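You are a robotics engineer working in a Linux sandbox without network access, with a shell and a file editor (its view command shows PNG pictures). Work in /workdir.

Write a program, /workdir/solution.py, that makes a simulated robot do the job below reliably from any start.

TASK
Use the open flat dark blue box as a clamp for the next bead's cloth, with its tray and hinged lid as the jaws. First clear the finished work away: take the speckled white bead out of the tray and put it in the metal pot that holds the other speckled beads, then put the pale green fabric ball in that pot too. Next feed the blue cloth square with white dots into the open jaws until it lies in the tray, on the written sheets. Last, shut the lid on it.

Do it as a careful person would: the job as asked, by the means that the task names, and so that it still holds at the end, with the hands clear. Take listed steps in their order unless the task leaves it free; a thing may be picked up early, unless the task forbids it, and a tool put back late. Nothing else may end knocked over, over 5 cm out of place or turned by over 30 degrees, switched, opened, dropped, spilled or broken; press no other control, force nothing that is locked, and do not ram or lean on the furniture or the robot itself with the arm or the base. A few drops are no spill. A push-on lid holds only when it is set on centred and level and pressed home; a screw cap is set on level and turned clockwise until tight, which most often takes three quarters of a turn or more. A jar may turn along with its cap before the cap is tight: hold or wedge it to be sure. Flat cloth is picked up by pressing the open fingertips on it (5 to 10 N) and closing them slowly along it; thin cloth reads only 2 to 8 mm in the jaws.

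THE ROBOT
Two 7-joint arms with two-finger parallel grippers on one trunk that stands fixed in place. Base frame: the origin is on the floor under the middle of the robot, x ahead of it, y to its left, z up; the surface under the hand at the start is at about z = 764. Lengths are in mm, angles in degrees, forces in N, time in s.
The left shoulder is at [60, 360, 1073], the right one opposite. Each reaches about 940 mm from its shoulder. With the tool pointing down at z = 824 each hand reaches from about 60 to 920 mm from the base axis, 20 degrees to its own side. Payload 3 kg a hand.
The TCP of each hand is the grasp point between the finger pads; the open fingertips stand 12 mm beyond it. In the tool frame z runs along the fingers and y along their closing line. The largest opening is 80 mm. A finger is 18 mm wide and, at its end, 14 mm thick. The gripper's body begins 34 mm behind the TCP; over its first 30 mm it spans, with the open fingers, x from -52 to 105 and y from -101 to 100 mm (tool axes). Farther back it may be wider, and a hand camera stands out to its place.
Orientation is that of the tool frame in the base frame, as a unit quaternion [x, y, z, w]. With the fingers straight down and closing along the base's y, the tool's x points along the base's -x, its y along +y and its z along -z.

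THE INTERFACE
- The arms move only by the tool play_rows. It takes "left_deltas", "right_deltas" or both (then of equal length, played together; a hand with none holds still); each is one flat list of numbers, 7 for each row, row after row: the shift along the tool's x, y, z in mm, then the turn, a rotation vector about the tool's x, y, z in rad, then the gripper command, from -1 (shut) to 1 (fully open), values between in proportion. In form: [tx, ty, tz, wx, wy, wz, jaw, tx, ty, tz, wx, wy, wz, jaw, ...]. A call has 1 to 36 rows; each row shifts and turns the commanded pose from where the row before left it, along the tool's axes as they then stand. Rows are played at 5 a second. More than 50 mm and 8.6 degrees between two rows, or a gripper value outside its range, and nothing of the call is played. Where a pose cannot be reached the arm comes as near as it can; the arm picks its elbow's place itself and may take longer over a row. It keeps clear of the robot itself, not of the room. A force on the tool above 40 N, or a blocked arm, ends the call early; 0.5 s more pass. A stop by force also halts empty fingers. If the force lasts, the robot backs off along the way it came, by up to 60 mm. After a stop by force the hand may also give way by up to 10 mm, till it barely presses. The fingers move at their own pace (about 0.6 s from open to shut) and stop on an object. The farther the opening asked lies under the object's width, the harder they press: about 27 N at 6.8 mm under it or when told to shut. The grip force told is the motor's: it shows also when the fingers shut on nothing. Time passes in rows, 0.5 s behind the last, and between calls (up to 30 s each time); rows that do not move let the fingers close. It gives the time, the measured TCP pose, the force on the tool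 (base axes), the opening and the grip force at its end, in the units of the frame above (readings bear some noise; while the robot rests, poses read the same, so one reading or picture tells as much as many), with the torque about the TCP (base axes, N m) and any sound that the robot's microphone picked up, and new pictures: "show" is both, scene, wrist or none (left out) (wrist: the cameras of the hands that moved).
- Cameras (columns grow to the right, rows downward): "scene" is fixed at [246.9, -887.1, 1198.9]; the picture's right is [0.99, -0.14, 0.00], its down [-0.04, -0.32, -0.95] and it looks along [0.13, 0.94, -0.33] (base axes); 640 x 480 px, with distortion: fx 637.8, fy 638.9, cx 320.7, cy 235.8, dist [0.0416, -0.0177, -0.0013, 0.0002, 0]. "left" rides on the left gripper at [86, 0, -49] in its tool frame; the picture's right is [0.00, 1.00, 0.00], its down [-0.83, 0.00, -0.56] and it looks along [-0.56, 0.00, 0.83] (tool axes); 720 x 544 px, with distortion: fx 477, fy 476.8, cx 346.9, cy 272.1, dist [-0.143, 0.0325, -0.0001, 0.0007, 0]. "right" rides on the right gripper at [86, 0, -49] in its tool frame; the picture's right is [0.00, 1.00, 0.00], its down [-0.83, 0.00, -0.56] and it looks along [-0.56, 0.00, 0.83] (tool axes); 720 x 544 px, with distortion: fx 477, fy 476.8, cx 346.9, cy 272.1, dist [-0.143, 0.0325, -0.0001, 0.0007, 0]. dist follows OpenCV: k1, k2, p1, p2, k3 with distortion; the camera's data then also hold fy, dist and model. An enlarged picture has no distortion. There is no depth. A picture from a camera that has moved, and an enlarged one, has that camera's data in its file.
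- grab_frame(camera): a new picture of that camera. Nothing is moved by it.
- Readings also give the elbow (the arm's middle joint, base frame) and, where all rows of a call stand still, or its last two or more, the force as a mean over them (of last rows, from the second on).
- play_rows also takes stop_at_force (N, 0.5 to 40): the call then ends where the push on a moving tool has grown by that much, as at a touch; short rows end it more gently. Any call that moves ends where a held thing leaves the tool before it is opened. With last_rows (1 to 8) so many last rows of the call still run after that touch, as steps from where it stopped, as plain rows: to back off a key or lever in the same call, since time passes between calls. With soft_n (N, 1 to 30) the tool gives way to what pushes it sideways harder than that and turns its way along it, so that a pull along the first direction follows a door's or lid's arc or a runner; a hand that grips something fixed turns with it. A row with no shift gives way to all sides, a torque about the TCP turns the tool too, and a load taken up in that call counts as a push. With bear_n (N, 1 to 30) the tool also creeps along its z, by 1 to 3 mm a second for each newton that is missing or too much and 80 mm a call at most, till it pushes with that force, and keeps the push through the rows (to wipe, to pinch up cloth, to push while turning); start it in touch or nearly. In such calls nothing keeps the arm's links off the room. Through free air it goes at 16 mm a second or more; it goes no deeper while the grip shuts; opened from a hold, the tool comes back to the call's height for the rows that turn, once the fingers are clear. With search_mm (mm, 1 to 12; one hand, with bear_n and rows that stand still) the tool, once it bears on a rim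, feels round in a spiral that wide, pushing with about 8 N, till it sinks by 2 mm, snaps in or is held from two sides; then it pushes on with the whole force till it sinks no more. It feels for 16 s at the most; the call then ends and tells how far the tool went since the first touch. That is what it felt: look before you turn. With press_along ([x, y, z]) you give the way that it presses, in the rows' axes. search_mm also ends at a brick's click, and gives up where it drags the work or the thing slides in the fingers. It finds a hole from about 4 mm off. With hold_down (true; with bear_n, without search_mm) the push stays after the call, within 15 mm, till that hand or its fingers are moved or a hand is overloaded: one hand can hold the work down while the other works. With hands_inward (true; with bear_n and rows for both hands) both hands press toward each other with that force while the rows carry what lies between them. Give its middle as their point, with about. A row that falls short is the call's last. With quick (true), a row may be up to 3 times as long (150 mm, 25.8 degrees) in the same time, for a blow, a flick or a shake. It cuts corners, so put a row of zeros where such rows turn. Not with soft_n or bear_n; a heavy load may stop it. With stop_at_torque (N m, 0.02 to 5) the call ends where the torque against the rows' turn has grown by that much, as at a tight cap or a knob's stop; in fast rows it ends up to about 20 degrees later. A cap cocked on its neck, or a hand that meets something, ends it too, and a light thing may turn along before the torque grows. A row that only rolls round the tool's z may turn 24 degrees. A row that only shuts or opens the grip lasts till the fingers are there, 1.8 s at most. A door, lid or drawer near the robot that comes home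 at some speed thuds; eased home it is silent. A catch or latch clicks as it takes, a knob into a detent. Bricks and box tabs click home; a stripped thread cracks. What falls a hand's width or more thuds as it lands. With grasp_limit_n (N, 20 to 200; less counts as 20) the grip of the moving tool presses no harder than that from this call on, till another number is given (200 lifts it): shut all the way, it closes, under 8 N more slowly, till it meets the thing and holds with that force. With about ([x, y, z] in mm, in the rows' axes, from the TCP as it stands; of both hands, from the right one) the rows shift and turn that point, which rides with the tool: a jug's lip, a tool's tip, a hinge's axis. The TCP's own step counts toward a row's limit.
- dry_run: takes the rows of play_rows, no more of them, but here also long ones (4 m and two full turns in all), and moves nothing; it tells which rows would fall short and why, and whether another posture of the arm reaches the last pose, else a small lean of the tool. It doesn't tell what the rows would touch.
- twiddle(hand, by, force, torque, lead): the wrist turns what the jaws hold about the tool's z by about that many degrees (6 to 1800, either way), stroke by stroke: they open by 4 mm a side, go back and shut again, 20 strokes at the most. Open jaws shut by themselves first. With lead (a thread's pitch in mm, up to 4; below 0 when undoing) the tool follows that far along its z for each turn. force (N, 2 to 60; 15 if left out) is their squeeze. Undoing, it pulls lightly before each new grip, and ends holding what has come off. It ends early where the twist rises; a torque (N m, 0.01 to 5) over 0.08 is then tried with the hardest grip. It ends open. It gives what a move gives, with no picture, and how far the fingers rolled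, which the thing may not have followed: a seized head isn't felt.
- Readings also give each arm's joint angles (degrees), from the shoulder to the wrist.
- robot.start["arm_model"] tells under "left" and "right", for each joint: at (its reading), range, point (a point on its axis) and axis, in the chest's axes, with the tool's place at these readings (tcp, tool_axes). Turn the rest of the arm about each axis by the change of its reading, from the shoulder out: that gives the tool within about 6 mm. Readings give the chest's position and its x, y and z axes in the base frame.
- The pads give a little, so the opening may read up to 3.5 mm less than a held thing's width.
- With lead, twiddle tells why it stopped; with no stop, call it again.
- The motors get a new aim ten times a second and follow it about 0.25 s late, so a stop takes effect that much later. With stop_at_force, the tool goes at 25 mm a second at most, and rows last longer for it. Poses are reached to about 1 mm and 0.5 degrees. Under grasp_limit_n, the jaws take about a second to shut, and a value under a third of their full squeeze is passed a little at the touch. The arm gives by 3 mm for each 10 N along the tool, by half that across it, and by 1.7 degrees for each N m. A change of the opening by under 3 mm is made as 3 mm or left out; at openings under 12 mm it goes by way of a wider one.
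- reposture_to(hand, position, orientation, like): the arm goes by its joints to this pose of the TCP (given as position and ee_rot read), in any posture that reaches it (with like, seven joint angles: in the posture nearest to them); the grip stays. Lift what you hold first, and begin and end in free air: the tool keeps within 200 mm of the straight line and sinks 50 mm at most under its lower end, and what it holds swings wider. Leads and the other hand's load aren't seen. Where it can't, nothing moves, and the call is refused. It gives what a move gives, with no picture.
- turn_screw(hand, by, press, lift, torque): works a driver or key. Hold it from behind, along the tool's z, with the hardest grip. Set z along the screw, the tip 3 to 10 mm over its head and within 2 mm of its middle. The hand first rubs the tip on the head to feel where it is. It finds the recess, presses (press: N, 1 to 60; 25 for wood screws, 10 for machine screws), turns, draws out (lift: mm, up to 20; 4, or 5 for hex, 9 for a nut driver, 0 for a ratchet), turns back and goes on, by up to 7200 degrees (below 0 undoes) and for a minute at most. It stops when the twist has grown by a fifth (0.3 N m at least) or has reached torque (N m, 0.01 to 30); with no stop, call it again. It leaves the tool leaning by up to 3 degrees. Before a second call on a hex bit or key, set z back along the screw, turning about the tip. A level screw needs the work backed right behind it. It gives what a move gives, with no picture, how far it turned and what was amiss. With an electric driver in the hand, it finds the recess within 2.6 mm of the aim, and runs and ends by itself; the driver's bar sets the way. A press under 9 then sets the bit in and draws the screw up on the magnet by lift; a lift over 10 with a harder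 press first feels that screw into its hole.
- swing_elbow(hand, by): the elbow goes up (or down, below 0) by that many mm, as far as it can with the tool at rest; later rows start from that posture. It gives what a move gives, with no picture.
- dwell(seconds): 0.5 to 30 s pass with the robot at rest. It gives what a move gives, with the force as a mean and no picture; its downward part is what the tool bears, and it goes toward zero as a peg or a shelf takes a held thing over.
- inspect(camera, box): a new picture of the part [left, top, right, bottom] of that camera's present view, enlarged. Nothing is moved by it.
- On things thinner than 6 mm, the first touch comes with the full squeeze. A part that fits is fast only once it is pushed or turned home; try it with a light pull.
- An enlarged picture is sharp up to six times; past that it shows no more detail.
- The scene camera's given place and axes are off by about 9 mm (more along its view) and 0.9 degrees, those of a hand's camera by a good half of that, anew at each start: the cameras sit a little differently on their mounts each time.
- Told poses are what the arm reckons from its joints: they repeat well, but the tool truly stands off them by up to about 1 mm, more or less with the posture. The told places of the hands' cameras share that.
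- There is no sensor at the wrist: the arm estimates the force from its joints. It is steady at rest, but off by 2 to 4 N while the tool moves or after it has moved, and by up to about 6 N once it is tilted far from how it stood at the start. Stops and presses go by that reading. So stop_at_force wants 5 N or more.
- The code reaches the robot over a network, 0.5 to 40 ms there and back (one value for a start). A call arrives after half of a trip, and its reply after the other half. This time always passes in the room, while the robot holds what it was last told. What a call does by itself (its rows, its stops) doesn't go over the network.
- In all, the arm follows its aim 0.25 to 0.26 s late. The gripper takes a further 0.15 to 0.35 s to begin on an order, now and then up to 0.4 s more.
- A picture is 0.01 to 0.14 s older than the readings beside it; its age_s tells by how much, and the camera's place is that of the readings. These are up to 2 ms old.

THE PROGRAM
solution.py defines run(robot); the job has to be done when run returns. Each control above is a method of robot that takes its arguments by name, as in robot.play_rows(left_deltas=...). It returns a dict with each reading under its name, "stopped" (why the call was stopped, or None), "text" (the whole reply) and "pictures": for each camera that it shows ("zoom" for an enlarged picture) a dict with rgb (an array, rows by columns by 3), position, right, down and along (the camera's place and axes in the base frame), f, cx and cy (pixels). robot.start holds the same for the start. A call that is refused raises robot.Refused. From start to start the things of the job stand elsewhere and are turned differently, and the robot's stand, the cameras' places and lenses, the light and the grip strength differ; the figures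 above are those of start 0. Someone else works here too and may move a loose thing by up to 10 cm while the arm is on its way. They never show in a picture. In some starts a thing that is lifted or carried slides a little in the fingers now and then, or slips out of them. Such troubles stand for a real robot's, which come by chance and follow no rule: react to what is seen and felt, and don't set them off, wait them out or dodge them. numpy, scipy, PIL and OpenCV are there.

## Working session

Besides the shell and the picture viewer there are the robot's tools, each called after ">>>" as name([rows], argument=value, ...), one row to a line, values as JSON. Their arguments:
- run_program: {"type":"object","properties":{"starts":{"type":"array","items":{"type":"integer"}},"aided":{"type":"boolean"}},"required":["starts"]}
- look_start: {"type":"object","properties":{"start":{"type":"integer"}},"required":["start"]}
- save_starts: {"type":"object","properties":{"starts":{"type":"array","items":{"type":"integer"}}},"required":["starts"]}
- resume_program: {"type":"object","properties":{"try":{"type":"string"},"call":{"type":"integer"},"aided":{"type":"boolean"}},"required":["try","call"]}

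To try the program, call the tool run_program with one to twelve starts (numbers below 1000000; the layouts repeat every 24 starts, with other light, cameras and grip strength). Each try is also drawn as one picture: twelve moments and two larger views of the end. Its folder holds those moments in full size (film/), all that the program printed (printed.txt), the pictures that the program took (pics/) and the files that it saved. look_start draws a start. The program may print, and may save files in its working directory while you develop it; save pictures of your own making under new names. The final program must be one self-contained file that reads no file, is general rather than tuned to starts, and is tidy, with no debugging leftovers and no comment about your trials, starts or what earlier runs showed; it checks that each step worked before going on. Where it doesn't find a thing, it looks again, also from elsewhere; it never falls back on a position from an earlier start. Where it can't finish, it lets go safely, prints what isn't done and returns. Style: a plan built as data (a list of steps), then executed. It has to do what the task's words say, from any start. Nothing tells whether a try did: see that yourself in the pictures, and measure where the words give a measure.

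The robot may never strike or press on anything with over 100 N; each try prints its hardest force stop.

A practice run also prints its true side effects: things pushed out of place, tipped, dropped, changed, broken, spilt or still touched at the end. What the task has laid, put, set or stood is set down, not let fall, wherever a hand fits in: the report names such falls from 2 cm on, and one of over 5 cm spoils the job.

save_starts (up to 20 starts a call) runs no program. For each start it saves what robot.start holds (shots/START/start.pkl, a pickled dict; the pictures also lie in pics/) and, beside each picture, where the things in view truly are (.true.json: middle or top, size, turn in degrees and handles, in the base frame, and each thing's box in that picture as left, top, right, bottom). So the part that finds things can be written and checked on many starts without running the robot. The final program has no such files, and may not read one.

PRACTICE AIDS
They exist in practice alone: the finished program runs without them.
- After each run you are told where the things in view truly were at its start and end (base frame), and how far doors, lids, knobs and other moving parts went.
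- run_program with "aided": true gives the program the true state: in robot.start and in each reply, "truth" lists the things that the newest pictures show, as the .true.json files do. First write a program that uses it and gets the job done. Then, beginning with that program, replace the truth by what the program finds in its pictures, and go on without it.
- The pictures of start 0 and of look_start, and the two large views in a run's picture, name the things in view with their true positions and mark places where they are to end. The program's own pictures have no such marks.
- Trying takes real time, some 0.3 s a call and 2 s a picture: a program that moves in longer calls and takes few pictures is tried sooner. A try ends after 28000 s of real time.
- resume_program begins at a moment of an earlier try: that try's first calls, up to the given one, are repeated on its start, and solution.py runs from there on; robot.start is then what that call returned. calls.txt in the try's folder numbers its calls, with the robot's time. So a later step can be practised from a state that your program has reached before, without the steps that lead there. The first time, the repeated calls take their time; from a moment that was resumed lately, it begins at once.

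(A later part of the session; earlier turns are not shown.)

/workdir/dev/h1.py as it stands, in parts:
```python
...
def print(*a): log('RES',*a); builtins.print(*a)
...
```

View /workdir/v/a.png

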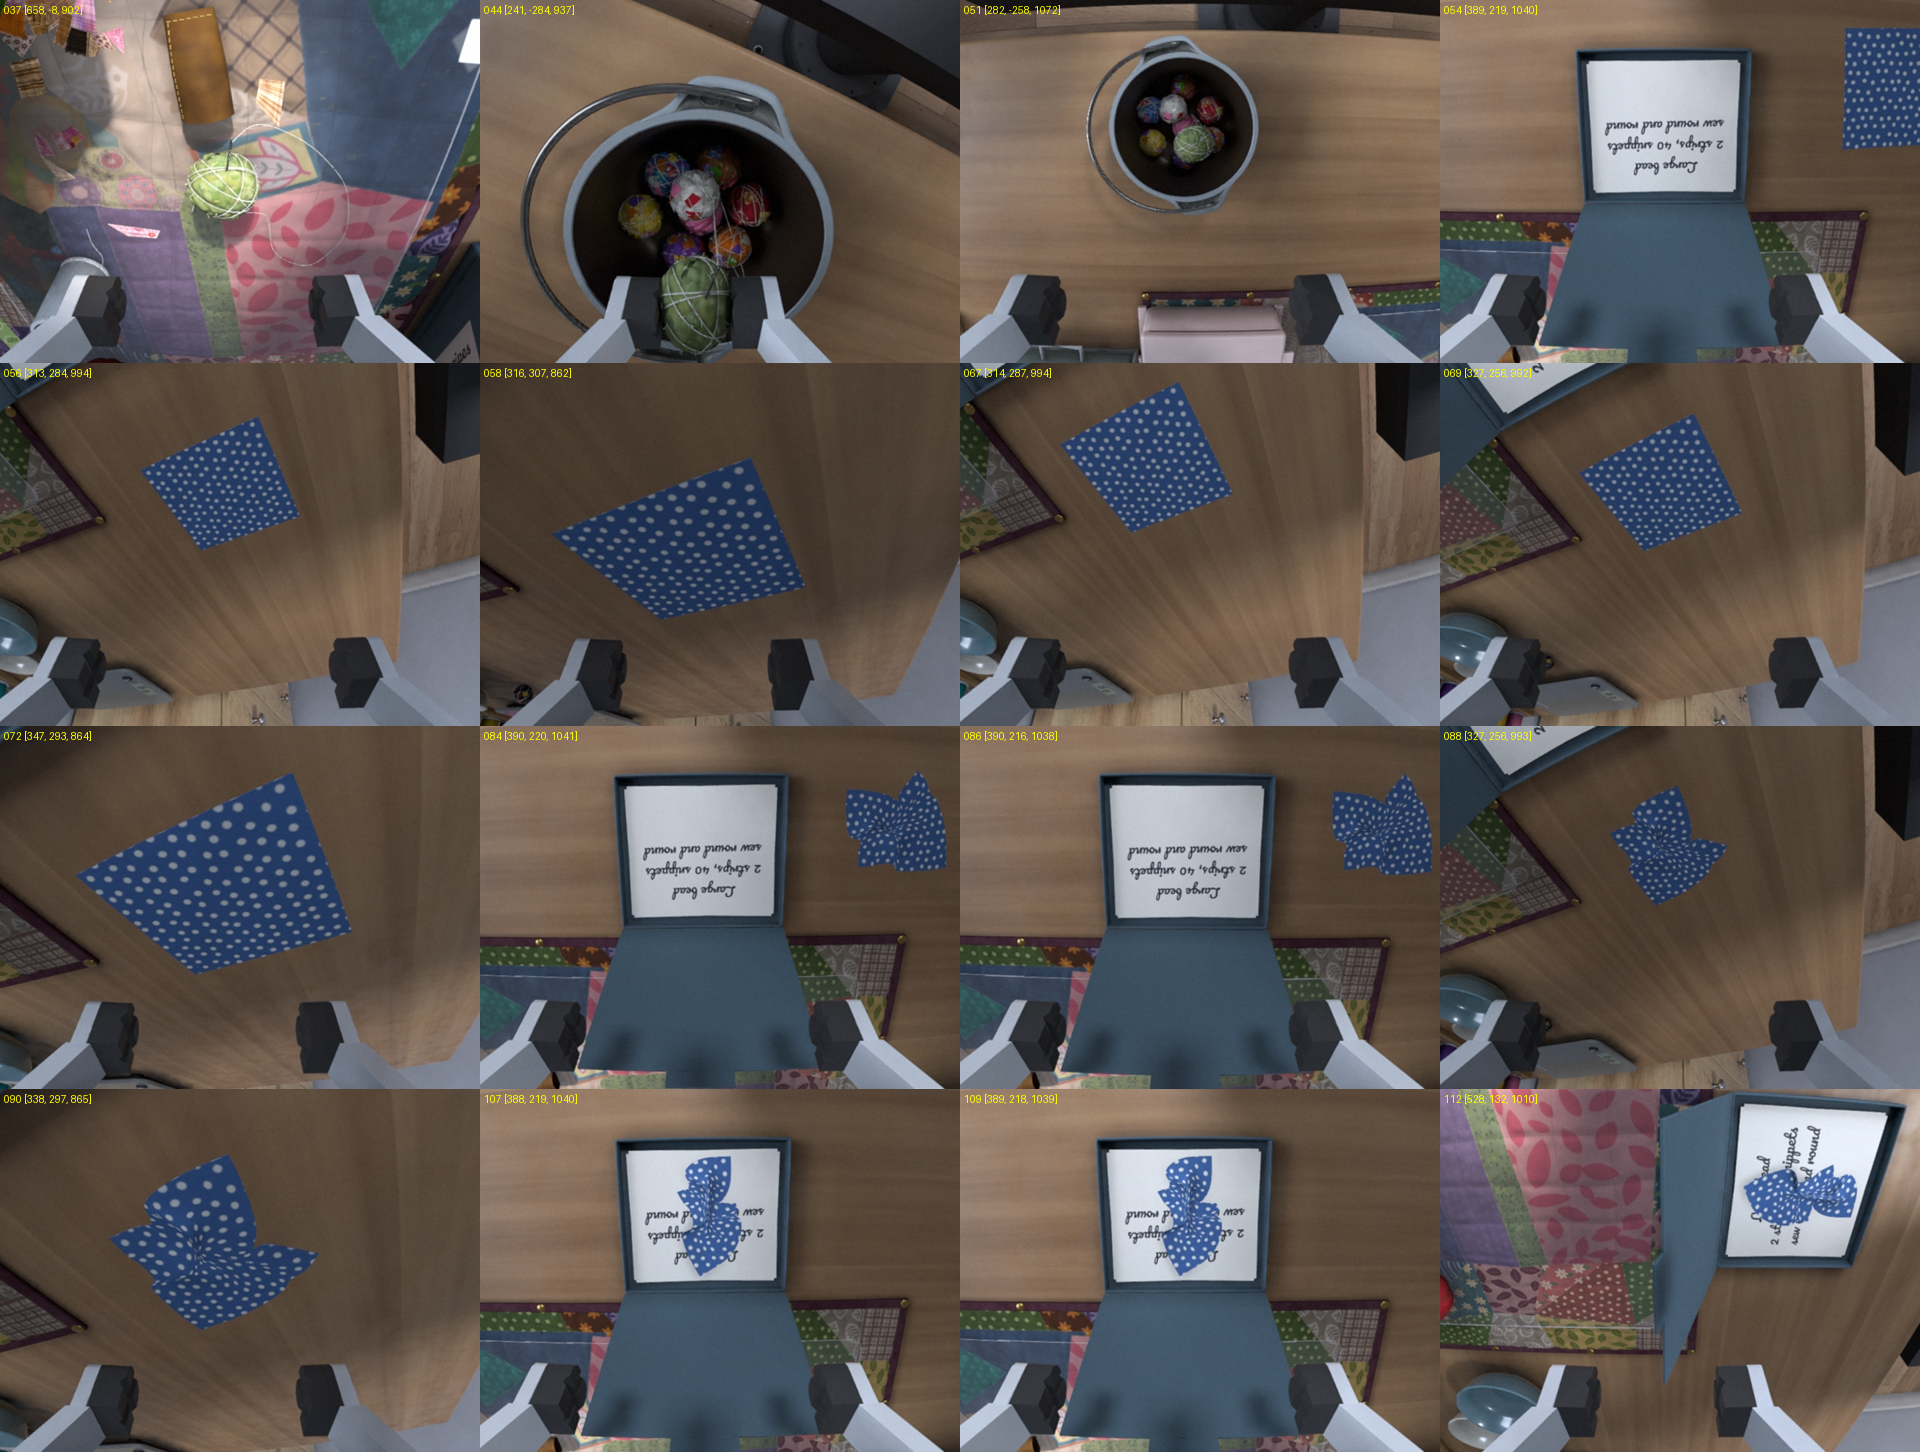

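```bash
cd /workdir && sed -n 330,480p dev/m4_job.py; cat dev/m0_head.py; cat dev/m1_motion.py
```

```text
        self.carry(box.world(at(shift, SHEETS + TIP + 0.7 * length)))
        self.lay_down(box.world(at(-shift, SHEETS + TIP + 8)))

    def lay_down(self, point):
        self.carry(point, step=10)
        self.arm.grip(16)
        self.held = None
        self.arm.rise(point[2] + 30, step=8)

    def cloth_is_in_tray(self):
        box = self.find(BOX)
        cloth = find_cloth(self.view, MAT)
        return cloth is not None and np.all(abs(box.local(cloth.outline)[:, :2]) < HALF_BOX)

    # The lid.

    def shut_lid(self):
        arm, box = self.arm, self.find(BOX)

        def on_tab(angle, opening, depth):
            """The pose at which the far finger lies behind the lid's tab, reaching that deep past its edge."""
            rotation = turn(UP, box.yaw) * turn([0, 1, 0], -np.clip(90 - angle, 0, 30)) * tool(90)
            return box.world(lid_edge(angle)) - rotation.apply([0, opening / 2, TIP - depth]), rotation

        arm.travel(*on_tab(LID_OPEN, 0, -45), jaw=40)
        seen = find_box(self.snap())
        if not seen or apart(seen.centre, box.centre) > 6 or abs(wrapped(seen.yaw - box.yaw)) > 5:
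            raise Trouble("the box is no longer under the hand")
        arm.move(on_tab(LID_OPEN, 0, 16), step=10, stop_at_force=10)
        arm.move(*[on_tab(angle, 20, 17) for angle in range(LID_OPEN - 5, 54, -5)], jaw=20)
        arm.grip(70)
        arm.move(*[on_tab(angle, 70, np.interp(angle, (6, 40), (10, 15))) for angle in range(40, 5, -4)])
        arm.move((arm.position - 20 * heading(box.yaw), None), step=3)
        arm.move((arm.position - 15 * heading(box.yaw) + 40 * UP, None))
        self.press_lid(box)

    def press_lid(self, box):
        """Presses lightly on the front of the lid, so that it lies on the walls and not on a fold."""
        arm, point = self.arm, box.world([-50, 0, WALL_TOP + TIP])
        arm.move(arm.leaned(point + 50 * UP, tool(box.yaw + 90)), (point + 20 * UP, None), step=20, jaw=0)
        if not arm.feel(point - 2 * UP, point[2] + 8, step=2):
            raise Trouble("the lid does not go down")
        arm.rise(point[2] + 40, step=20)

    def lid_is_shut(self):
        box = self.places[BOX]
        view = self.look_at(at(box.centre, WALL_TOP))
        front = Chart(view, WALL_TOP, box.world([-32, 0, 0]), 22)
        return box_cells(front).mean() > 0.8 and find_box(view) is None and find_cloth(view, WALL_TOP) is None

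    # After trouble.

    def recover(self):
        """Notes whether the hand still holds its thing and draws the hand clear; the cloth is put down."""
        arm = self.arm
        arm.grip(arm.jaw)
        if self.held and arm.gap < (CLOTH_GAP if self.held is CLOTH else 8):
            self.held = None
        if self.held is CLOTH:
            self.put_down()
        arm.rise(TABLE + 100, step=15)

    def put_down(self):
        """Lowers what is held till it touches, and opens the fingers."""
        arm = self.arm
        arm.feel(at(arm.position, TABLE + TIP), RIM_TOP + 20)
        arm.grip(arm.gap + 15)
        self.held = None

    def let_go(self):
        """Leaves the hand empty and clear of everything."""
        with suppress(Trouble, self.robot.Refused):
            if self.held:
                self.put_down()
            self.arm.rise(CRUISE, step=20)


@dataclass(frozen=True)
class Step:
    words: str
    act: Callable
    check: Callable
    things: tuple = ()
    tries: int = 6


PLAN = [
    Step("look over the desk", Job.survey, Job.knows_the_desk, tries=2),
    Step("put the white bead in the pot of beads", Job.put_in_pot, Job.is_in_pot, (BEAD,)),
    Step("put the green ball in the pot of beads", Job.put_in_pot, Job.is_in_pot, (BALL,)),
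    Step("feed the dotted cloth into the tray", Job.feed_cloth, Job.cloth_is_in_tray),
    Step("shut the lid", Job.shut_lid, Job.lid_is_shut, tries=4),
]


def carry_out(job, step):
    """Tries the step till its check holds; tells whether it does."""
    troubles = (Trouble, job.robot.Refused)
    for _ in range(step.tries):
        try:
            try:
                step.act(job, *step.things)
            except troubles as trouble:
                print(f"{step.words}: {trouble}")
                job.recover()
            if job.held is None and step.check(job, *step.things):
                return True
        except troubles as trouble:
            print(f"{step.words}: {trouble}")
    return False


def run(robot):
    job = Job(robot)
    for number, step in enumerate(PLAN):
        if not carry_out(job, step):
            print("Not done:", "; ".join(left.words for left in PLAN[number:]))
            return job.let_go()
    print("The job is done.")
"""Clears the bead and the ball into the pot, feeds the dotted cloth into the box and shuts its lid.

Lengths are in mm and angles in degrees, in the base frame unless a frame is named.
"""
from contextlib import suppress
from dataclasses import dataclass
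from itertools import combinations, product
from typing import Callable

import cv2
import numpy as np
from scipy.ndimage import map_coordinates
from scipy.optimize import least_squares, minimize
from scipy.spatial.distance import cdist
from scipy.spatial.transform import Rotation

UP = np.array([0.0, 0.0, 1.0])

# The robot.
SHOULDERS = {"left": np.array([60.0, 360, 1073]), "right": np.array([60.0, -360, 1073])}
WRIST_RANGE = (238, 700)    # shoulder-to-wrist distances at which the arm is at ease
FAR = 830                   # the fingertips can work on the desk up to this far from under the shoulder
TIP = 12.0                  # the fingertips stand this far beyond the TCP
HAND = (((-52, -101, -250), (40, 101, -34)), ((0, -35, -250), (105, 35, -34)))  # body and camera, tool frame
CAMERA = np.array([86.0, 0, -49])       # place of the hand's camera, tool frame
SIGHT = np.array([-0.42, 0, 0.907])     # its line of sight through the middle of the free part of the picture
FINGER_ROW = 0.72           # below this share of a picture's height the fingers may be in the way

# The desk and the things on it.
TABLE, MAT = 760, 766       # levels of the bare desk and of the mat
CRUISE = 950                # the TCP clears everything on the desk at this level
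HALF_BOX = (67.5, 74)       # half the box's length (front to hinge) and width
WALL_TOP, SHEETS = 772, 764 # levels of the tray's rim and of the sheets in it
LID, LID_OPEN = 140, 110    # the lid's length to the middle of its tab, and its angle when open
RIM, RIM_TOP, BAIL = 59, 819, 92    # the pot's radius, the level of its rim and the reach of its bail
HEAP = 797                  # level of the middle of what lies on the beads in the pot
CLOTH_SIDE = 110
CLOTH_GAP = 0.7             # shut fingers that read more than this hold the cloth
HEM = 31                    # so much of the cloth's edge is gathered between the fingers
FINGER_PRESS = 9            # each fingertip bears with this force (N) while it gathers the cloth


class Trouble(Exception):
    """A step did not go as meant; it may be tried again."""


def turn(axis, degrees):
    return Rotation.from_rotvec(np.radians(degrees) * np.asarray(axis, float))


def tool(yaw=0.0, tilt=0.0):
    """Fingers down, turned by yaw; a tilt makes the hand's camera look more steeply down."""
    return turn(UP, yaw) * Rotation.from_quat([0, 1, 0, 0]) * turn([0, 1, 0], tilt)


def at(point, z):
    return np.array([point[0], point[1], z], float)


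def heading(degrees):
    return turn(UP, degrees).apply([1.0, 0, 0])


def bearing(vector):
    return np.degrees(np.arctan2(vector[1], vector[0]))


def wrapped(degrees, period=360):
    return (degrees + period / 2) % period - period / 2


def apart(a, b):
    """Distance as seen from above."""
    return np.hypot(a[0] - b[0], a[1] - b[1])


class Arm:
    """Moves one hand through poses in the base frame."""

    def __init__(self, robot, hand):
        self.robot, self.hand, self.reading = robot, hand, robot.start
        self.shoulder = SHOULDERS[hand]
        self.jaw = self.gap

    @property
    def position(self):
        return np.array(self.reading[self.hand + "_position"], float)

    @property
    def rotation(self):
        return Rotation.from_quat(self.reading[self.hand + "_ee_rot"])

    @property
    def gap(self):
        return self.reading[self.hand + "_finger_gap"]

    def outward(self, point):
        return bearing(np.asarray(point) - self.shoulder)

    def at_ease(self, point, rotation):
        along = rotation.apply(UP)
        flange = np.asarray(point) - 207 * along - self.shoulder
        across = flange - (flange @ along) * along
        wrist = flange - 88 * across / np.linalg.norm(across)
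        return WRIST_RANGE[0] <= np.linalg.norm(wrist) <= WRIST_RANGE[1]

    def aimed(self, target, height=200):
        """A pose from which the hand's camera looks at the target, as steeply as the arm's reach allows, or None."""
        for tilt, yaw in product((20, 10, 0, -10, -20), (0, self.outward(target), -30)):
            rotation = tool(yaw, tilt)
            sight, camera = rotation.apply(SIGHT), rotation.apply(CAMERA)
            point = target + sight * (height + camera[2]) / sight[2] - camera
            if self.at_ease(point, rotation):
                return point, rotation
        return None

    def leaned(self, point, rotation):
        """The pose, leaning to or from the shoulder as little as the arm's reach asks."""
        for lean in sorted(range(-40, 41), key=abs):
            candidate = turn(heading(self.outward(point) + 90), lean) * rotation
            if self.at_ease(point, candidate):
                return np.array(point, float), candidate
        raise Trouble(f"{np.round(point)} is out of reach")

    def play(self, rows, **options):
        """Plays the rows and returns why they were stopped, or None."""
        for first in range(0, len(rows), 36):
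            deltas = np.ravel(rows[first:first + 36]).tolist()
            self.reading = self.robot.play_rows(**{self.hand + "_deltas": deltas}, **options)
            if self.reading["stopped"]:
                break
        return self.reading["stopped"]

    def rows(self, poses, step):
        point, rotation, rows = self.position, self.rotation, []
        for goal, goal_rotation in poses:
            goal_rotation = rotation if goal_rotation is None else goal_rotation
            shift, twist = goal - point, (rotation.inv() * goal_rotation).as_rotvec()
            count = int(max(np.linalg.norm(shift) / step, np.linalg.norm(twist) / 0.14)) + 1
            for i in range(count):
                axes = rotation * Rotation.from_rotvec(twist * i / count)
                rows.append([*axes.inv().apply(shift / count), *twist / count, self.command])
            point, rotation = goal, goal_rotation
        return rows

    @property
    def command(self):
        return float(np.clip(self.jaw / 40 - 1, -1, 1))

    def move(self, *poses, step=40, jaw=None, **options):
        """Goes through (point, rotation) poses; a rotation of None keeps the one before."""
        self.jaw = self.jaw if jaw is None else jaw
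        stopped = self.play(self.rows(poses, step), **options)
        if stopped or np.linalg.norm(self.position - poses[-1][0]) > 10:
            raise Trouble(stopped or f"{np.round(poses[-1][0])} was not reached")

    def rise(self, z, step=40, jaw=None):
        if self.position[2] < z - 1:
            self.move(self.leaned(at(self.position, z), self.rotation), step=step, jaw=jaw)

    def travel(self, point, rotation, level=CRUISE, jaw=None):
        """Goes up to the level, across and down."""
        poses = [self.leaned(at(self.position, level), self.rotation)] if self.position[2] < level - 1 else []
        poses += [self.leaned(at(point, level), rotation)] if point[2] < level - 1 else []
        self.move(*poses, (point, rotation), jaw=jaw)

    def feel(self, point, highest, step=4):
        """Goes slowly down toward the point till it touches; tells whether it came below the given level."""
        for force in (5, 6, 8):
            self.play(self.rows([(point, None)], step), stop_at_force=force)
            if self.position[2] < highest:
                return True
        return False

    def grip(self, jaw, rows=2, **options):
        self.jaw = jaw
        return self.play([[0, 0, 0, 0, 0, 0, self.command]] * rows, **options)

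    def pressing(self, force):
        return {"bear_n": force, "press_along": self.rotation.inv().apply(-UP).tolist()}
```

```bash
cd /workdir && cat build.sh res.sh; cat dev/sc.py dev/h1.py; ls dev runs; ls runs/034_start19; cp solution.py dev/solution_v034.py
```

```text
#!/bin/bash
cd /workdir/dev; cat m0_head.py m1_motion.py m2_camera.py m3_find.py m4_job.py $@ > ../solution.py; python -m pyflakes ../solution.py 2>/dev/null; python -c "import ast;ast.parse(open('../solution.py').read())"
#!/bin/bash
for r in $(ls -d runs/$1_* | sort -V); do echo == $r; grep -E 'RES' $r/log.txt | sed -e 's/gf.* z [0-9.]*//' -e 's/\.0\([],]\)/\1/g' -e 's/^RES //'; grep -h 'stop=[^N]' $r/log.txt | grep -v 'as much as' | sed 's/.*stop=//' | cut -c1-80 | sort | uniq -c; done


SCENARIOS={}


# ---- development harness ----
import builtins, pickle, sys, traceback, time as _time
_LOG=open('log.txt','w'); np.set_printoptions(precision=1,suppress=True)
def log(*a): builtins.print(*a,file=_LOG); _LOG.flush()
def print(*a): log('RES',*a); builtins.print(*a)
class _Spy:
    def __init__(s,r): s.r=r; s.start=r.start; s.Refused=r.Refused; s.n=0; s.k=0
    def __getattr__(s,name):
        def call(**kw):
            rep=getattr(s.r,name)(**kw); s.n+=1
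            for t in rep.get('truth') or []: _T[t['name']]=t
            f=sys._getframe(1); st=[]
            while f and len(st)<5: st.append(f.f_code.co_name); f=f.f_back
            if name=='grab_frame':
                p=dict(rep['pictures'][kw['camera']]); p['rgb']=cv2.imencode('.jpg',p['rgb'],[1,97])[1]
                pickle.dump({'pic':p,'all':rep.get('truth'),'mount':_J[0].mount,'stack':st},open(f'c{s.n:03d}.pkl','wb'))
                log(s.n,'snap',st[1:4],[(t['name'][:14],t['centre']) for t in rep.get('truth') or [] if t['name'][:9] in('finished ','pot of fi','fabric ba','patchwork','flat box ') and t['centre'][2]<2000][:0])
            else:
                h='left' if 'left_deltas' in kw else 'right'
                log(s.n,f"t={rep['t']:.1f}",'/'.join(st[1:4]),h[0],np.array(rep[h+'_position']),'gap',rep[h+'_finger_gap'],'F',np.array(rep[h+'_wrist_force']),'stop='+str(rep['stopped'])[:90])
            return rep
        return call
_J=[]; _T={}
_init=Job.__init__
def _i(self,robot): _init(self,robot); _J.append(self)
Job.__init__=_i
_find=Job.find
def _f(self,thing):
    old=self.places.get(thing); p=_find(self,thing)
    log('RES MOVED' if old is not None and apart(old.centre,p.centre)>15 else 'found',thing.name,p.centre[:2],round(p.yaw,1),'was',None if old is None else old.centre[:2]); return p
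Job.find=_f
_se=straight_edge
def straight_edge(c,w):
    r=_se(c,w); log('RES tail',None if r is None else round(wrapped(r-w),1)); return r
_cit=Job.cloth_is_in_tray
def _c(self):
    r=_cit(self); t=_T.get('patchwork square'); c=find_cloth(self.view,MAT)
    log('RES in tray',bool(r),c and round(cv2.contourArea(c.outline[:,:2].astype(np.float32))/12100,2),c and abs(self.places[BOX].local(c.outline)[:,:2]).max(0),t and (t['lies_open'],t['top_z'])); return r
_pi=Job.pinch
def _p(self,cloth,point,yaw,opening):
    try: _pi(self,cloth,point,yaw,opening)
    finally: log('RES pinch',point[:2],round(yaw),opening,'gap',self.arm.gap)
Job.pinch=_p
_pl=Job.press_lid
def _q(self,box):
    f=self.arm.feel
    def g(*a,**k):
        r=f(*a,**k); log('RES lid felt at',self.arm.position[2]); return r
    self.arm.feel=g
    try: _pl(self,box)
    finally: del self.arm.feel
Job.press_lid=_q
PLAN=tuple(Step(p.words,p.act,_c if p.check is _cit else p.check,p.things,p.tries) for p in PLAN)
import os
START=int(os.getcwd().split('start')[-1].split('_')[0])
SCEN=SCENARIOS.get(START,{})
_cnt={}
_play=Arm.play
def _pp(self,rows,**o):
    job=_J[0] if _J else None
    if job and job.held and 'slip' in SCEN and SCEN['slip'][0] in job.held.name and self.jaw==0 and np.abs(np.array(rows)[:,:3]).max()>0:
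        cond=SCEN['slip'][1]; box=job.places[BOX]
        p,R=self.position,self.rotation
        for k,r in enumerate(rows):
            p=p+R.apply(r[:3]); R=R*Rotation.from_rotvec(r[3:6])
            if cond(box.local(p)):
                del SCEN['slip']; _play(self,rows[:k+1]); g=self.gap
                _play(self,[[0,0,0,0,0,0,(g+14)/40-1]]*3); _play(self,[[0,0,0,0,0,0,-1]]*2); log('RES SLIP',box.local(p),self.gap)
                return 'the held thing left the tool'
    return _play(self,rows,**o)
Arm.play=_pp
def _feed(self):
    if 'shift' in SCEN:
        v=np.array([*SCEN.pop('shift'),0.]); cloth=self.find(CLOTH); arm=self.arm
        point=self.spots(cloth)[0] if apart(cloth.centre+v,arm.shoulder)<FAR else at(cloth.centre-44*heading(arm.outward(cloth.centre)),772)
        _,R=arm.leaned(point+v,tool(arm.outward(point+v))) if apart(point+v,arm.shoulder)>apart(point,arm.shoulder) else arm.leaned(point,tool(arm.outward(point)))
        arm.travel(point+20*UP,R,jaw=10); arm.feel(point-6*UP,790,2); arm.grip(10,3,**arm.pressing(6))
        arm.play(arm.rows([(arm.position+v,None)],6),**arm.pressing(6)); arm.rise(850); log('RES shifted')
    if SCEN.get('fold'): self.misses+=[(CLOTH,999.)]*2*(not self.misses)
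    return _fc(self)
_fc=Job.feed_cloth
PLAN=tuple(Step(p.words,_feed if p.act is _fc else p.act,p.check,p.things,p.tries) for p in PLAN)
_run=run
def run(robot):
    try: _run(_Spy(robot))
    except Exception: log('RES',traceback.format_exc()); raise
    log('mount',_J[0].mount)
dev:
aud.py
aud2.py
aud3.py
d1.py
ds.py
e1.py
e10.py
e11.py
e12.py
e13.py
e2.py
e3.py
e4.py
e5.py
e6.py
e7.py
e8.py
e9.py
endsheet.py
h1.py
kin.py
lib0.py
lib1.py
m0_head.py
m1_motion.py
m1_old.py
m2_camera.py
m3_find.py
m4_job.py
m4_old.py
pre.py
sc.py
t.py
t2.py
x1.py
x2.py
x3.py
x4.py
x5.py
x6.py
xh.py

runs:
002_start0
003_start0
004_start0
005_start0
006_start0
007_start1
007_start3
007_start4
007_start8
008_start1
009_start1
010_start1
010_start3
010_start4
011_start1
011_start3
011_start4
011_start8
012_start1
012_start3
012_start4
012_start8
013_start123
013_start27
013_start3
013_start51
013_start75
013_start99
014_start123
014_start27
014_start3
014_start51
014_start75
014_start99
015_start27
015_start3
015_start51
015_start75
016_start0
016_start2
016_start6
017_start10
017_start100
017_start104
017_start123
017_start35
017_start5
017_start55
017_start81
018_start147
019_start1009
019_start168
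019_start2018
019_start3003
019_start40012
019_start5021
019_start600006
019_start7015
020_start168
021_start25
021_start27
021_start28
021_start32
022_start25
023_start168
024_start27
025_start27
025_start52
026_start168
026_start40012
027_start48
027_start49
027_start50
027_start75
028_start27
028_start52
028_start80
028_start97
029_start100
029_start104
029_start105
029_start96
029_start97
029_start99
030_start100
030_start105
030_start97
030_start99
031_start120003
031_start240002
031_start360005
031_start480006
031_start4808
031_start720007
031_start840010
031_start960011
032_start480006
032_start720007
033_start12
033_start13
033_start14
033_start15
033_start16
033_start17
034_start18
034_start19
034_start20
034_start21
034_start22
034_start23
calls.txt
film
film.png
pics
printed.txt
solution.py
```

```bash
cd /workdir && ./build.sh sc.py h1.py && python - <<'E'
from PIL import Image
import glob
fs=sorted(glob.glob('/workdir/runs/034_start19/film/*.png'))
ims=[Image.open(f).convert('RGB') for f in fs[6:10]]
print([i.size for i in ims])
w,h=ims[0].size
im=Image.new('RGB',(w*2,h*2))
for i,a in enumerate(ims): im.paste(a,((i%2)*w,(i//2)*h))
im.save('/workdir/v/a.png')
E
```

```text
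[(640, 400), (640, 400), (640, 400), (640, 400)]
```

View /workdir/v/a.png

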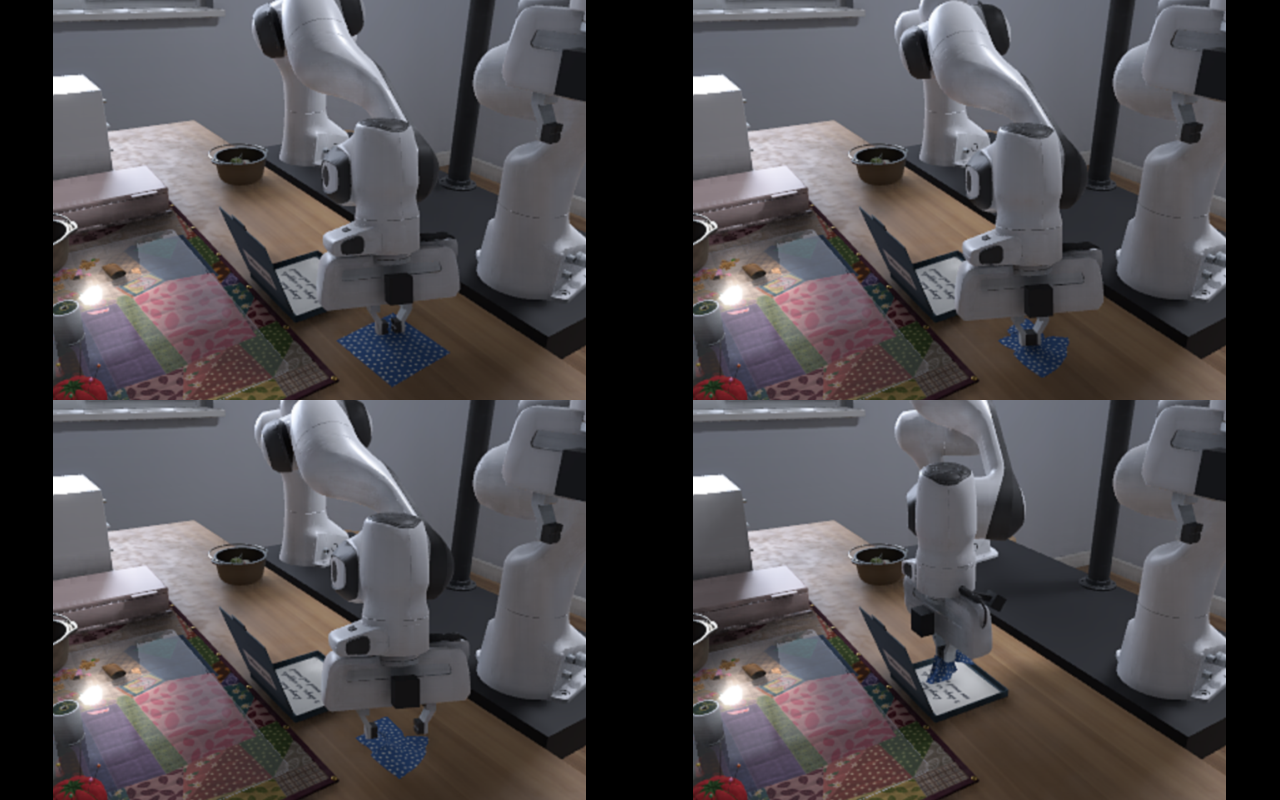

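>>> run_program(starts=[19,43,67], aided=true)

```text
start 19: the program ran to its end; ended at 159 s after 87 calls; force stops 0; side effects: none; picture: runs/035_start19/film.png
truly, at the start (base frame, mm): finished fabric bead middle [388.0, 191.0, 777.0], turned -91.0 degrees; pot of finished beads middle [303.0, -257.0, 790.0], turned -79.0 degrees; fabric ball middle [655.0, 81.0, 781.0], turned -90.0 degrees; patchwork square middle [370.0, 440.0, 760.0], its own corners [[311.0, 491.0, 760.0], [319.0, 381.0, 760.0], [429.0, 389.0, 760.0], [421.0, 499.0, 760.0]], 100% lying open; flat box for recipe sheets middle [410.0, 220.0, 766.0], turned -90.0 degrees; lid of the recipe box middle [502.0, 220.0, 837.0], turned to 110.0 degrees (shut 0.0, open 110.0); stray fabric scrap middle [634.0, 41.0, 766.0], its own corners [[628.0, 55.0, 766.0], [627.0, 33.0, 766.0], [639.0, 32.0, 766.0], [640.0, 43.0, 766.0]], 100% lying open; leather thimble middle [666.0, 25.0, 772.0], turned -82.0 degrees; recipe sheet middle [410.0, 220.0, 764.0], its own corners [[351.0, 284.0, 764.0], [354.0, 154.0, 764.0], [469.0, 156.0, 764.0], [466.0, 286.0, 764.0]], 100% lying open; recipe sheet middle [410.0, 220.0, 764.0], its own corners [[354.0, 286.0, 764.0], [351.0, 156.0, 764.0], [466.0, 154.0, 764.0], [469.0, 284.0, 764.0]], 100% lying open; fabric scrap middle [680.0, -26.0, 766.0], its own corners [[677.0, -21.0, 766.0], [675.0, -31.0, 766.0], [682.0, -34.0, 766.0], [685.0, -20.0, 767.0]], 100% lying open; fabric scrap middle [685.0, -31.0, 766.0], its own corners [[683.0, -27.0, 767.0], [681.0, -35.0, 766.0], [687.0, -36.0, 766.0], [689.0, -27.0, 766.0]], 100% lying open; fabric scrap middle [688.0, -14.0, 766.0], its own corners [[685.0, -10.0, 766.0], [685.0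, -19.0, 766.0], [690.0, -18.0, 766.0], [692.0, -9.0, 766.0]], 100% lying open; fabric scrap middle [695.0, -24.0, 766.0], its own corners [[686.0, -19.0, 767.0], [684.0, -28.0, 766.0], [703.0, -29.0, 766.0], [709.0, -20.0, 766.0]], 100% lying open; fabric scrap middle [698.0, -8.0, 766.0], its own corners [[693.0, -7.0, 766.0], [693.0, -12.0, 766.0], [703.0, -12.0, 766.0], [702.0, -2.0, 766.0]], 100% lying open; fabric scrap middle [702.0, 13.0, 766.0], its own corners [[699.0, 20.0, 766.0], [698.0, 8.0, 766.0], [708.0, 10.0, 766.0], [708.0, 10.0, 766.0]], 100% lying open
truly, at the end (base frame, mm): finished fabric bead middle [284.0, -267.0, 789.0], turned -111.0 degrees; pot of finished beads middle [300.0, -258.0, 790.0], turned -79.0 degrees; fabric ball middle [314.0, -265.0, 801.0], turned -119.0 degrees; patchwork square middle [407.0, 225.0, 768.0], its own corners [[411.0, 205.0, 765.0], [386.0, 234.0, 765.0], [382.0, 220.0, 765.0], [428.0, 228.0, 765.0]], 22% lying open; flat box for recipe sheets middle [411.0, 220.0, 766.0], turned -90.0 degrees; lid of the recipe box middle [410.0, 220.0, 773.0], turned to -0.0 degrees (shut 0.0, open 110.0); recipe sheet middle [411.0, 220.0, 764.0], its own corners [[352.0, 284.0, 764.0], [355.0, 154.0, 764.0], [470.0, 156.0, 764.0], [467.0, 286.0, 764.0]], 100% lying open; recipe sheet middle [411.0, 220.0, 764.0], its own corners [[355.0, 286.0, 764.0], [353.0, 156.0, 764.0], [468.0, 154.0, 764.0], [470.0, 284.0, 764.0]], 100% lying open; frosted craft mat middle [684.0, 151.0, 765.0], turned -90.0 degrees; stray fabric scrap middle [634.0, 41.0, 766.0], its own corners [[628.0, 55.0, 766.0], [627.0, 33.0, 766.0], [639.0, 32.0, 766.0], [640.0, 43.0, 766.0]], 100% lying open; stray fabric scrap middle [710.0, 126.0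, 766.0], its own corners [[699.0, 131.0, 766.0], [696.0, 125.0, 766.0], [728.0, 120.0, 766.0], [717.0, 130.0, 766.0]], 100% lying open; glass-headed pin middle [752.0, 316.0, 808.0], turned 4.0 degrees; leather thimble middle [666.0, 25.0, 772.0], turned -82.0 degrees; long darning needle middle [762.0, 299.0, 817.0], turned 56.0 degrees; thread spool middle [757.0, 169.0, 791.0], turned 134.0 degrees; glass-headed pin middle [761.0, 333.0, 809.0], turned -47.0 degrees
truly, parts that move: lid of the recipe box turns from 0 (shut) to 110 (open) degrees: 110 at the start, -0 to 110 on the way, -0 at the end; bail of the pot of finished beads turns from 0 (shut) to 165 (open) degrees: -0 at the start, -0 to -0 on the way, -0 at the end; sewing box lid turns from 0 (shut) to 93 (open) degrees: -0 at the start, -0 to -0 on the way, -0 at the end; second drawer of the notions chest slides from 0 (shut) to 140 (open) mm: 0 at the start, 0 to 0 on the way, 0 at the end; third drawer of the notions chest slides from 0 (shut) to 140 (open) mm: 0 at the start, 0 to 0 on the way, 0 at the end; bail of the small aluminium pot turns from 0 (shut) to 165 (open) degrees: -0 at the start, -0 to -0 on the way, -0 at the end; top drawer of the notions chest slides from 0 (shut) to 140 (open) mm: 0 at the start, 0 to 0 on the way, 0 at the end; bottom drawer of the notions chest slides from 0 (shut) to 140 (open) mm: 0 at the start, 0 to 0 on the way, 0 at the end
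The job is done.

start 43: the program ran to its end; ended at 176 s after 101 calls; force stops 0; side effects: none; picture: runs/035_start43/film.png
truly, at the start (base frame, mm): finished fabric bead middle [388.0, 191.0, 777.0], turned -91.0 degrees; pot of finished beads middle [303.0, -257.0, 790.0], turned -79.0 degrees; fabric ball middle [655.0, 81.0, 781.0], turned -90.0 degrees; patchwork square middle [370.0, 440.0, 760.0], its own corners [[311.0, 491.0, 760.0], [319.0, 381.0, 760.0], [429.0, 389.0, 760.0], [421.0, 499.0, 760.0]], 100% lying open; flat box for recipe sheets middle [410.0, 220.0, 766.0], turned -90.0 degrees; lid of the recipe box middle [502.0, 220.0, 837.0], turned to 110.0 degrees (shut 0.0, open 110.0); bail of the small aluminium pot middle [775.0, -106.0, 828.0], turned to -0.0 degrees (shut 0.0, open 165.0); small aluminium pot middle [771.0, -55.0, 796.0], turned -85.0 degrees; threaded needle middle [654.0, 72.0, 787.0], turned 83.0 degrees; thread cone middle [775.0, -57.0, 787.0], turned -135.0 degrees; fabric scrap middle [685.0, -31.0, 766.0], its own corners [[683.0, -27.0, 767.0], [681.0, -35.0, 766.0], [687.0, -36.0, 766.0], [689.0, -27.0, 766.0]], 100% lying open; fabric scrap middle [680.0, -26.0, 766.0], its own corners [[677.0, -21.0, 766.0], [675.0, -31.0, 766.0], [682.0, -34.0, 766.0], [685.0, -20.0, 767.0]], 100% lying open; fabric scrap middle [681.0, -19.0, 766.0], its own corners [[677.0, -18.0, 766.0], [677.0, -22.0, 766.0], [686.0, -19.0, 766.0], [682.0, -15.0, 766.0]], 100% lying open; fabric scrap middle [695.0, -24.0, 766.0], its own corners [[686.0, -19.0, 767.0], [684.0, -28.0, 766.0], [703.0, -29.0, 766.0], [709.0, -20.0, 766.0]], 100% lying open; fabric scrap middle [688.0, -14.0, 766.0], its own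 corners [[685.0, -10.0, 766.0], [685.0, -19.0, 766.0], [690.0, -18.0, 766.0], [692.0, -9.0, 766.0]], 100% lying open; leather thimble middle [666.0, 25.0, 772.0], turned -82.0 degrees
truly, at the end (base frame, mm): finished fabric bead middle [284.0, -267.0, 790.0], turned -101.0 degrees; pot of finished beads middle [302.0, -257.0, 790.0], turned -79.0 degrees; fabric ball middle [316.0, -260.0, 801.0], turned -132.0 degrees; patchwork square middle [406.0, 215.0, 766.0], its own corners [[410.0, 255.0, 765.0], [361.0, 224.0, 772.0], [389.0, 193.0, 765.0], [432.0, 204.0, 767.0]], 29% lying open; flat box for recipe sheets middle [411.0, 219.0, 766.0], turned -90.0 degrees; lid of the recipe box middle [410.0, 219.0, 773.0], turned to -0.0 degrees (shut 0.0, open 110.0); recipe sheet middle [411.0, 219.0, 764.0], its own corners [[351.0, 283.0, 764.0], [355.0, 153.0, 764.0], [470.0, 156.0, 764.0], [466.0, 286.0, 764.0]], 100% lying open; recipe sheet middle [411.0, 219.0, 764.0], its own corners [[354.0, 284.0, 764.0], [353.0, 154.0, 764.0], [468.0, 153.0, 764.0], [469.0, 283.0, 764.0]], 100% lying open; frosted craft mat middle [685.0, 151.0, 765.0], turned -90.0 degrees; stray fabric scrap middle [634.0, 41.0, 766.0], its own corners [[628.0, 55.0, 766.0], [627.0, 33.0, 766.0], [639.0, 32.0, 766.0], [640.0, 43.0, 766.0]], 100% lying open; stray fabric scrap middle [710.0, 126.0, 766.0], its own corners [[699.0, 131.0, 766.0], [696.0, 125.0, 766.0], [728.0, 120.0, 766.0], [717.0, 130.0, 766.0]], 100% lying open; leather thimble middle [666.0, 25.0, 772.0], turned -82.0 degrees; long darning needle middle [762.0, 299.0, 817.0], turned 56.0 degrees; thread spool middle [757.0, 169.0, 791.0], turned 134.0 degrees; stray fabric scrap middle [733.0, 59.0, 766.0], its own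 corners [[727.0, 61.0, 766.0], [732.0, 54.0, 766.0], [739.0, 57.0, 767.0], [735.0, 67.0, 766.0]], 100% lying open; fabric scrap middle [702.0, 13.0, 766.0], its own corners [[699.0, 20.0, 766.0], [698.0, 8.0, 766.0], [708.0, 10.0, 766.0], [708.0, 10.0, 766.0]], 100% lying open
truly, parts that move: lid of the recipe box turns from 0 (shut) to 110 (open) degrees: 110 at the start, -0 to 110 on the way, -0 at the end; bail of the small aluminium pot turns from 0 (shut) to 165 (open) degrees: -0 at the start, -0 to -0 on the way, -0 at the end; bail of the pot of finished beads turns from 0 (shut) to 165 (open) degrees: -0 at the start, -0 to -0 on the way, -0 at the end; top drawer of the notions chest slides from 0 (shut) to 140 (open) mm: 0 at the start, 0 to 0 on the way, 0 at the end; sewing box lid turns from 0 (shut) to 93 (open) degrees: -0 at the start, -0 to -0 on the way, -0 at the end; second drawer of the notions chest slides from 0 (shut) to 140 (open) mm: 0 at the start, 0 to 0 on the way, 0 at the end; third drawer of the notions chest slides from 0 (shut) to 140 (open) mm: 0 at the start, 0 to 0 on the way, 0 at the end; bottom drawer of the notions chest slides from 0 (shut) to 140 (open) mm: 0 at the start, 0 to 0 on the way, 0 at the end
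feed the dotted cloth into the tray: the cloth was not caught
feed the dotted cloth into the tray: stopped in row 3 (right hand): the held thing left the tool; the commanded pose is now the measured one
The job is done.

start 67: the program ran to its end; ended at 182 s after 105 calls; force stops 0; side effects: none; picture: runs/035_start67/film.png
truly, at the start (base frame, mm): finished fabric bead middle [388.0, 191.0, 777.0], turned -91.0 degrees; pot of finished beads middle [303.0, -257.0, 790.0], turned -79.0 degrees; fabric ball middle [655.0, 80.0, 781.0], turned -90.0 degrees; patchwork square middle [370.0, 440.0, 760.0], its own corners [[311.0, 491.0, 760.0], [319.0, 381.0, 760.0], [429.0, 389.0, 760.0], [421.0, 499.0, 760.0]], 100% lying open; flat box for recipe sheets middle [410.0, 220.0, 766.0], turned -90.0 degrees; lid of the recipe box middle [502.0, 220.0, 837.0], turned to 110.0 degrees (shut 0.0, open 110.0); bail of the small aluminium pot middle [775.0, -106.0, 828.0], turned to -0.0 degrees (shut 0.0, open 165.0); threaded needle middle [654.0, 72.0, 787.0], turned 83.0 degrees; small aluminium pot middle [771.0, -55.0, 796.0], turned -85.0 degrees; fabric scrap middle [680.0, -26.0, 766.0], its own corners [[677.0, -21.0, 766.0], [675.0, -31.0, 766.0], [682.0, -34.0, 766.0], [685.0, -20.0, 767.0]], 100% lying open; fabric scrap middle [685.0, -31.0, 766.0], its own corners [[683.0, -27.0, 767.0], [681.0, -35.0, 766.0], [687.0, -36.0, 766.0], [689.0, -27.0, 766.0]], 100% lying open; fabric scrap middle [681.0, -19.0, 766.0], its own corners [[677.0, -18.0, 766.0], [677.0, -22.0, 766.0], [686.0, -20.0, 766.0], [682.0, -15.0, 766.0]], 100% lying open; leather thimble middle [666.0, 25.0, 772.0], turned -82.0 degrees; fabric scrap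 middle [688.0, -14.0, 766.0], its own corners [[685.0, -10.0, 766.0], [685.0, -19.0, 766.0], [690.0, -18.0, 766.0], [692.0, -9.0, 766.0]], 100% lying open; fabric scrap middle [698.0, -36.0, 766.0], its own corners [[692.0, -31.0, 766.0], [699.0, -40.0, 766.0], [702.0, -41.0, 766.0], [700.0, -33.0, 766.0]], 100% lying open; fabric scrap middle [695.0, -24.0, 766.0], its own corners [[686.0, -19.0, 767.0], [684.0, -28.0, 766.0], [703.0, -29.0, 766.0], [709.0, -20.0, 766.0]], 100% lying open
truly, at the end (base frame, mm): finished fabric bead middle [319.0, -268.0, 792.0], turned -116.0 degrees; pot of finished beads middle [303.0, -257.0, 790.0], turned -79.0 degrees; fabric ball middle [290.0, -261.0, 801.0], turned -172.0 degrees; patchwork square middle [404.0, 220.0, 767.0], its own corners [[395.0, 244.0, 765.0], [352.0, 230.0, 765.0], [391.0, 198.0, 765.0], [448.0, 234.0, 765.0]], 32% lying open; flat box for recipe sheets middle [411.0, 221.0, 766.0], turned -90.0 degrees; lid of the recipe box middle [410.0, 221.0, 773.0], turned to -0.0 degrees (shut 0.0, open 110.0); recipe sheet middle [410.0, 221.0, 764.0], its own corners [[352.0, 286.0, 764.0], [353.0, 156.0, 764.0], [468.0, 157.0, 764.0], [467.0, 287.0, 764.0]], 100% lying open; recipe sheet middle [411.0, 221.0, 764.0], its own corners [[355.0, 288.0, 764.0], [352.0, 158.0, 764.0], [466.0, 155.0, 764.0], [470.0, 285.0, 764.0]], 100% lying open; frosted craft mat middle [685.0, 150.0, 765.0], turned -90.0 degrees; stray fabric scrap middle [634.0, 41.0, 766.0], its own corners [[628.0, 55.0, 766.0], [627.0, 33.0, 766.0], [639.0, 32.0, 766.0], [640.0, 43.0, 766.0]], 100% lying open; stray fabric scrap middle [710.0, 126.0, 766.0], its own corners [[699.0, 131.0, 766.0], [696.0, 125.0, 766.0], [728.0, 120.0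, 766.0], [717.0, 129.0, 766.0]], 100% lying open; leather thimble middle [666.0, 25.0, 772.0], turned -82.0 degrees; long darning needle middle [762.0, 299.0, 817.0], turned 56.0 degrees; thread spool middle [757.0, 169.0, 791.0], turned 134.0 degrees; stray fabric scrap middle [733.0, 59.0, 766.0], its own corners [[727.0, 60.0, 766.0], [732.0, 54.0, 766.0], [739.0, 57.0, 767.0], [736.0, 67.0, 766.0]], 100% lying open; fabric scrap middle [702.0, 13.0, 766.0], its own corners [[699.0, 20.0, 766.0], [698.0, 8.0, 766.0], [708.0, 10.0, 766.0], [708.0, 10.0, 766.0]], 100% lying open
truly, parts that move: lid of the recipe box turns from 0 (shut) to 110 (open) degrees: 110 at the start, -0 to 110 on the way, -0 at the end; bail of the small aluminium pot turns from 0 (shut) to 165 (open) degrees: -0 at the start, -0 to -0 on the way, -0 at the end; bail of the pot of finished beads turns from 0 (shut) to 165 (open) degrees: -0 at the start, -0 to -0 on the way, -0 at the end; top drawer of the notions chest slides from 0 (shut) to 140 (open) mm: 0 at the start, 0 to 0 on the way, 0 at the end; sewing box lid turns from 0 (shut) to 93 (open) degrees: -0 at the start, -0 to -0 on the way, -0 at the end; second drawer of the notions chest slides from 0 (shut) to 140 (open) mm: 0 at the start, 0 to 0 on the way, 0 at the end; third drawer of the notions chest slides from 0 (shut) to 140 (open) mm: 0 at the start, 0 to 0 on the way, 0 at the end; craft scale tare button slides from 0 (shut) to 2 (open) mm: -0 at the start, -0 to -0 on the way, -0 at the end
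feed the dotted cloth into the tray: the cloth has slipped out
The job is done.
```

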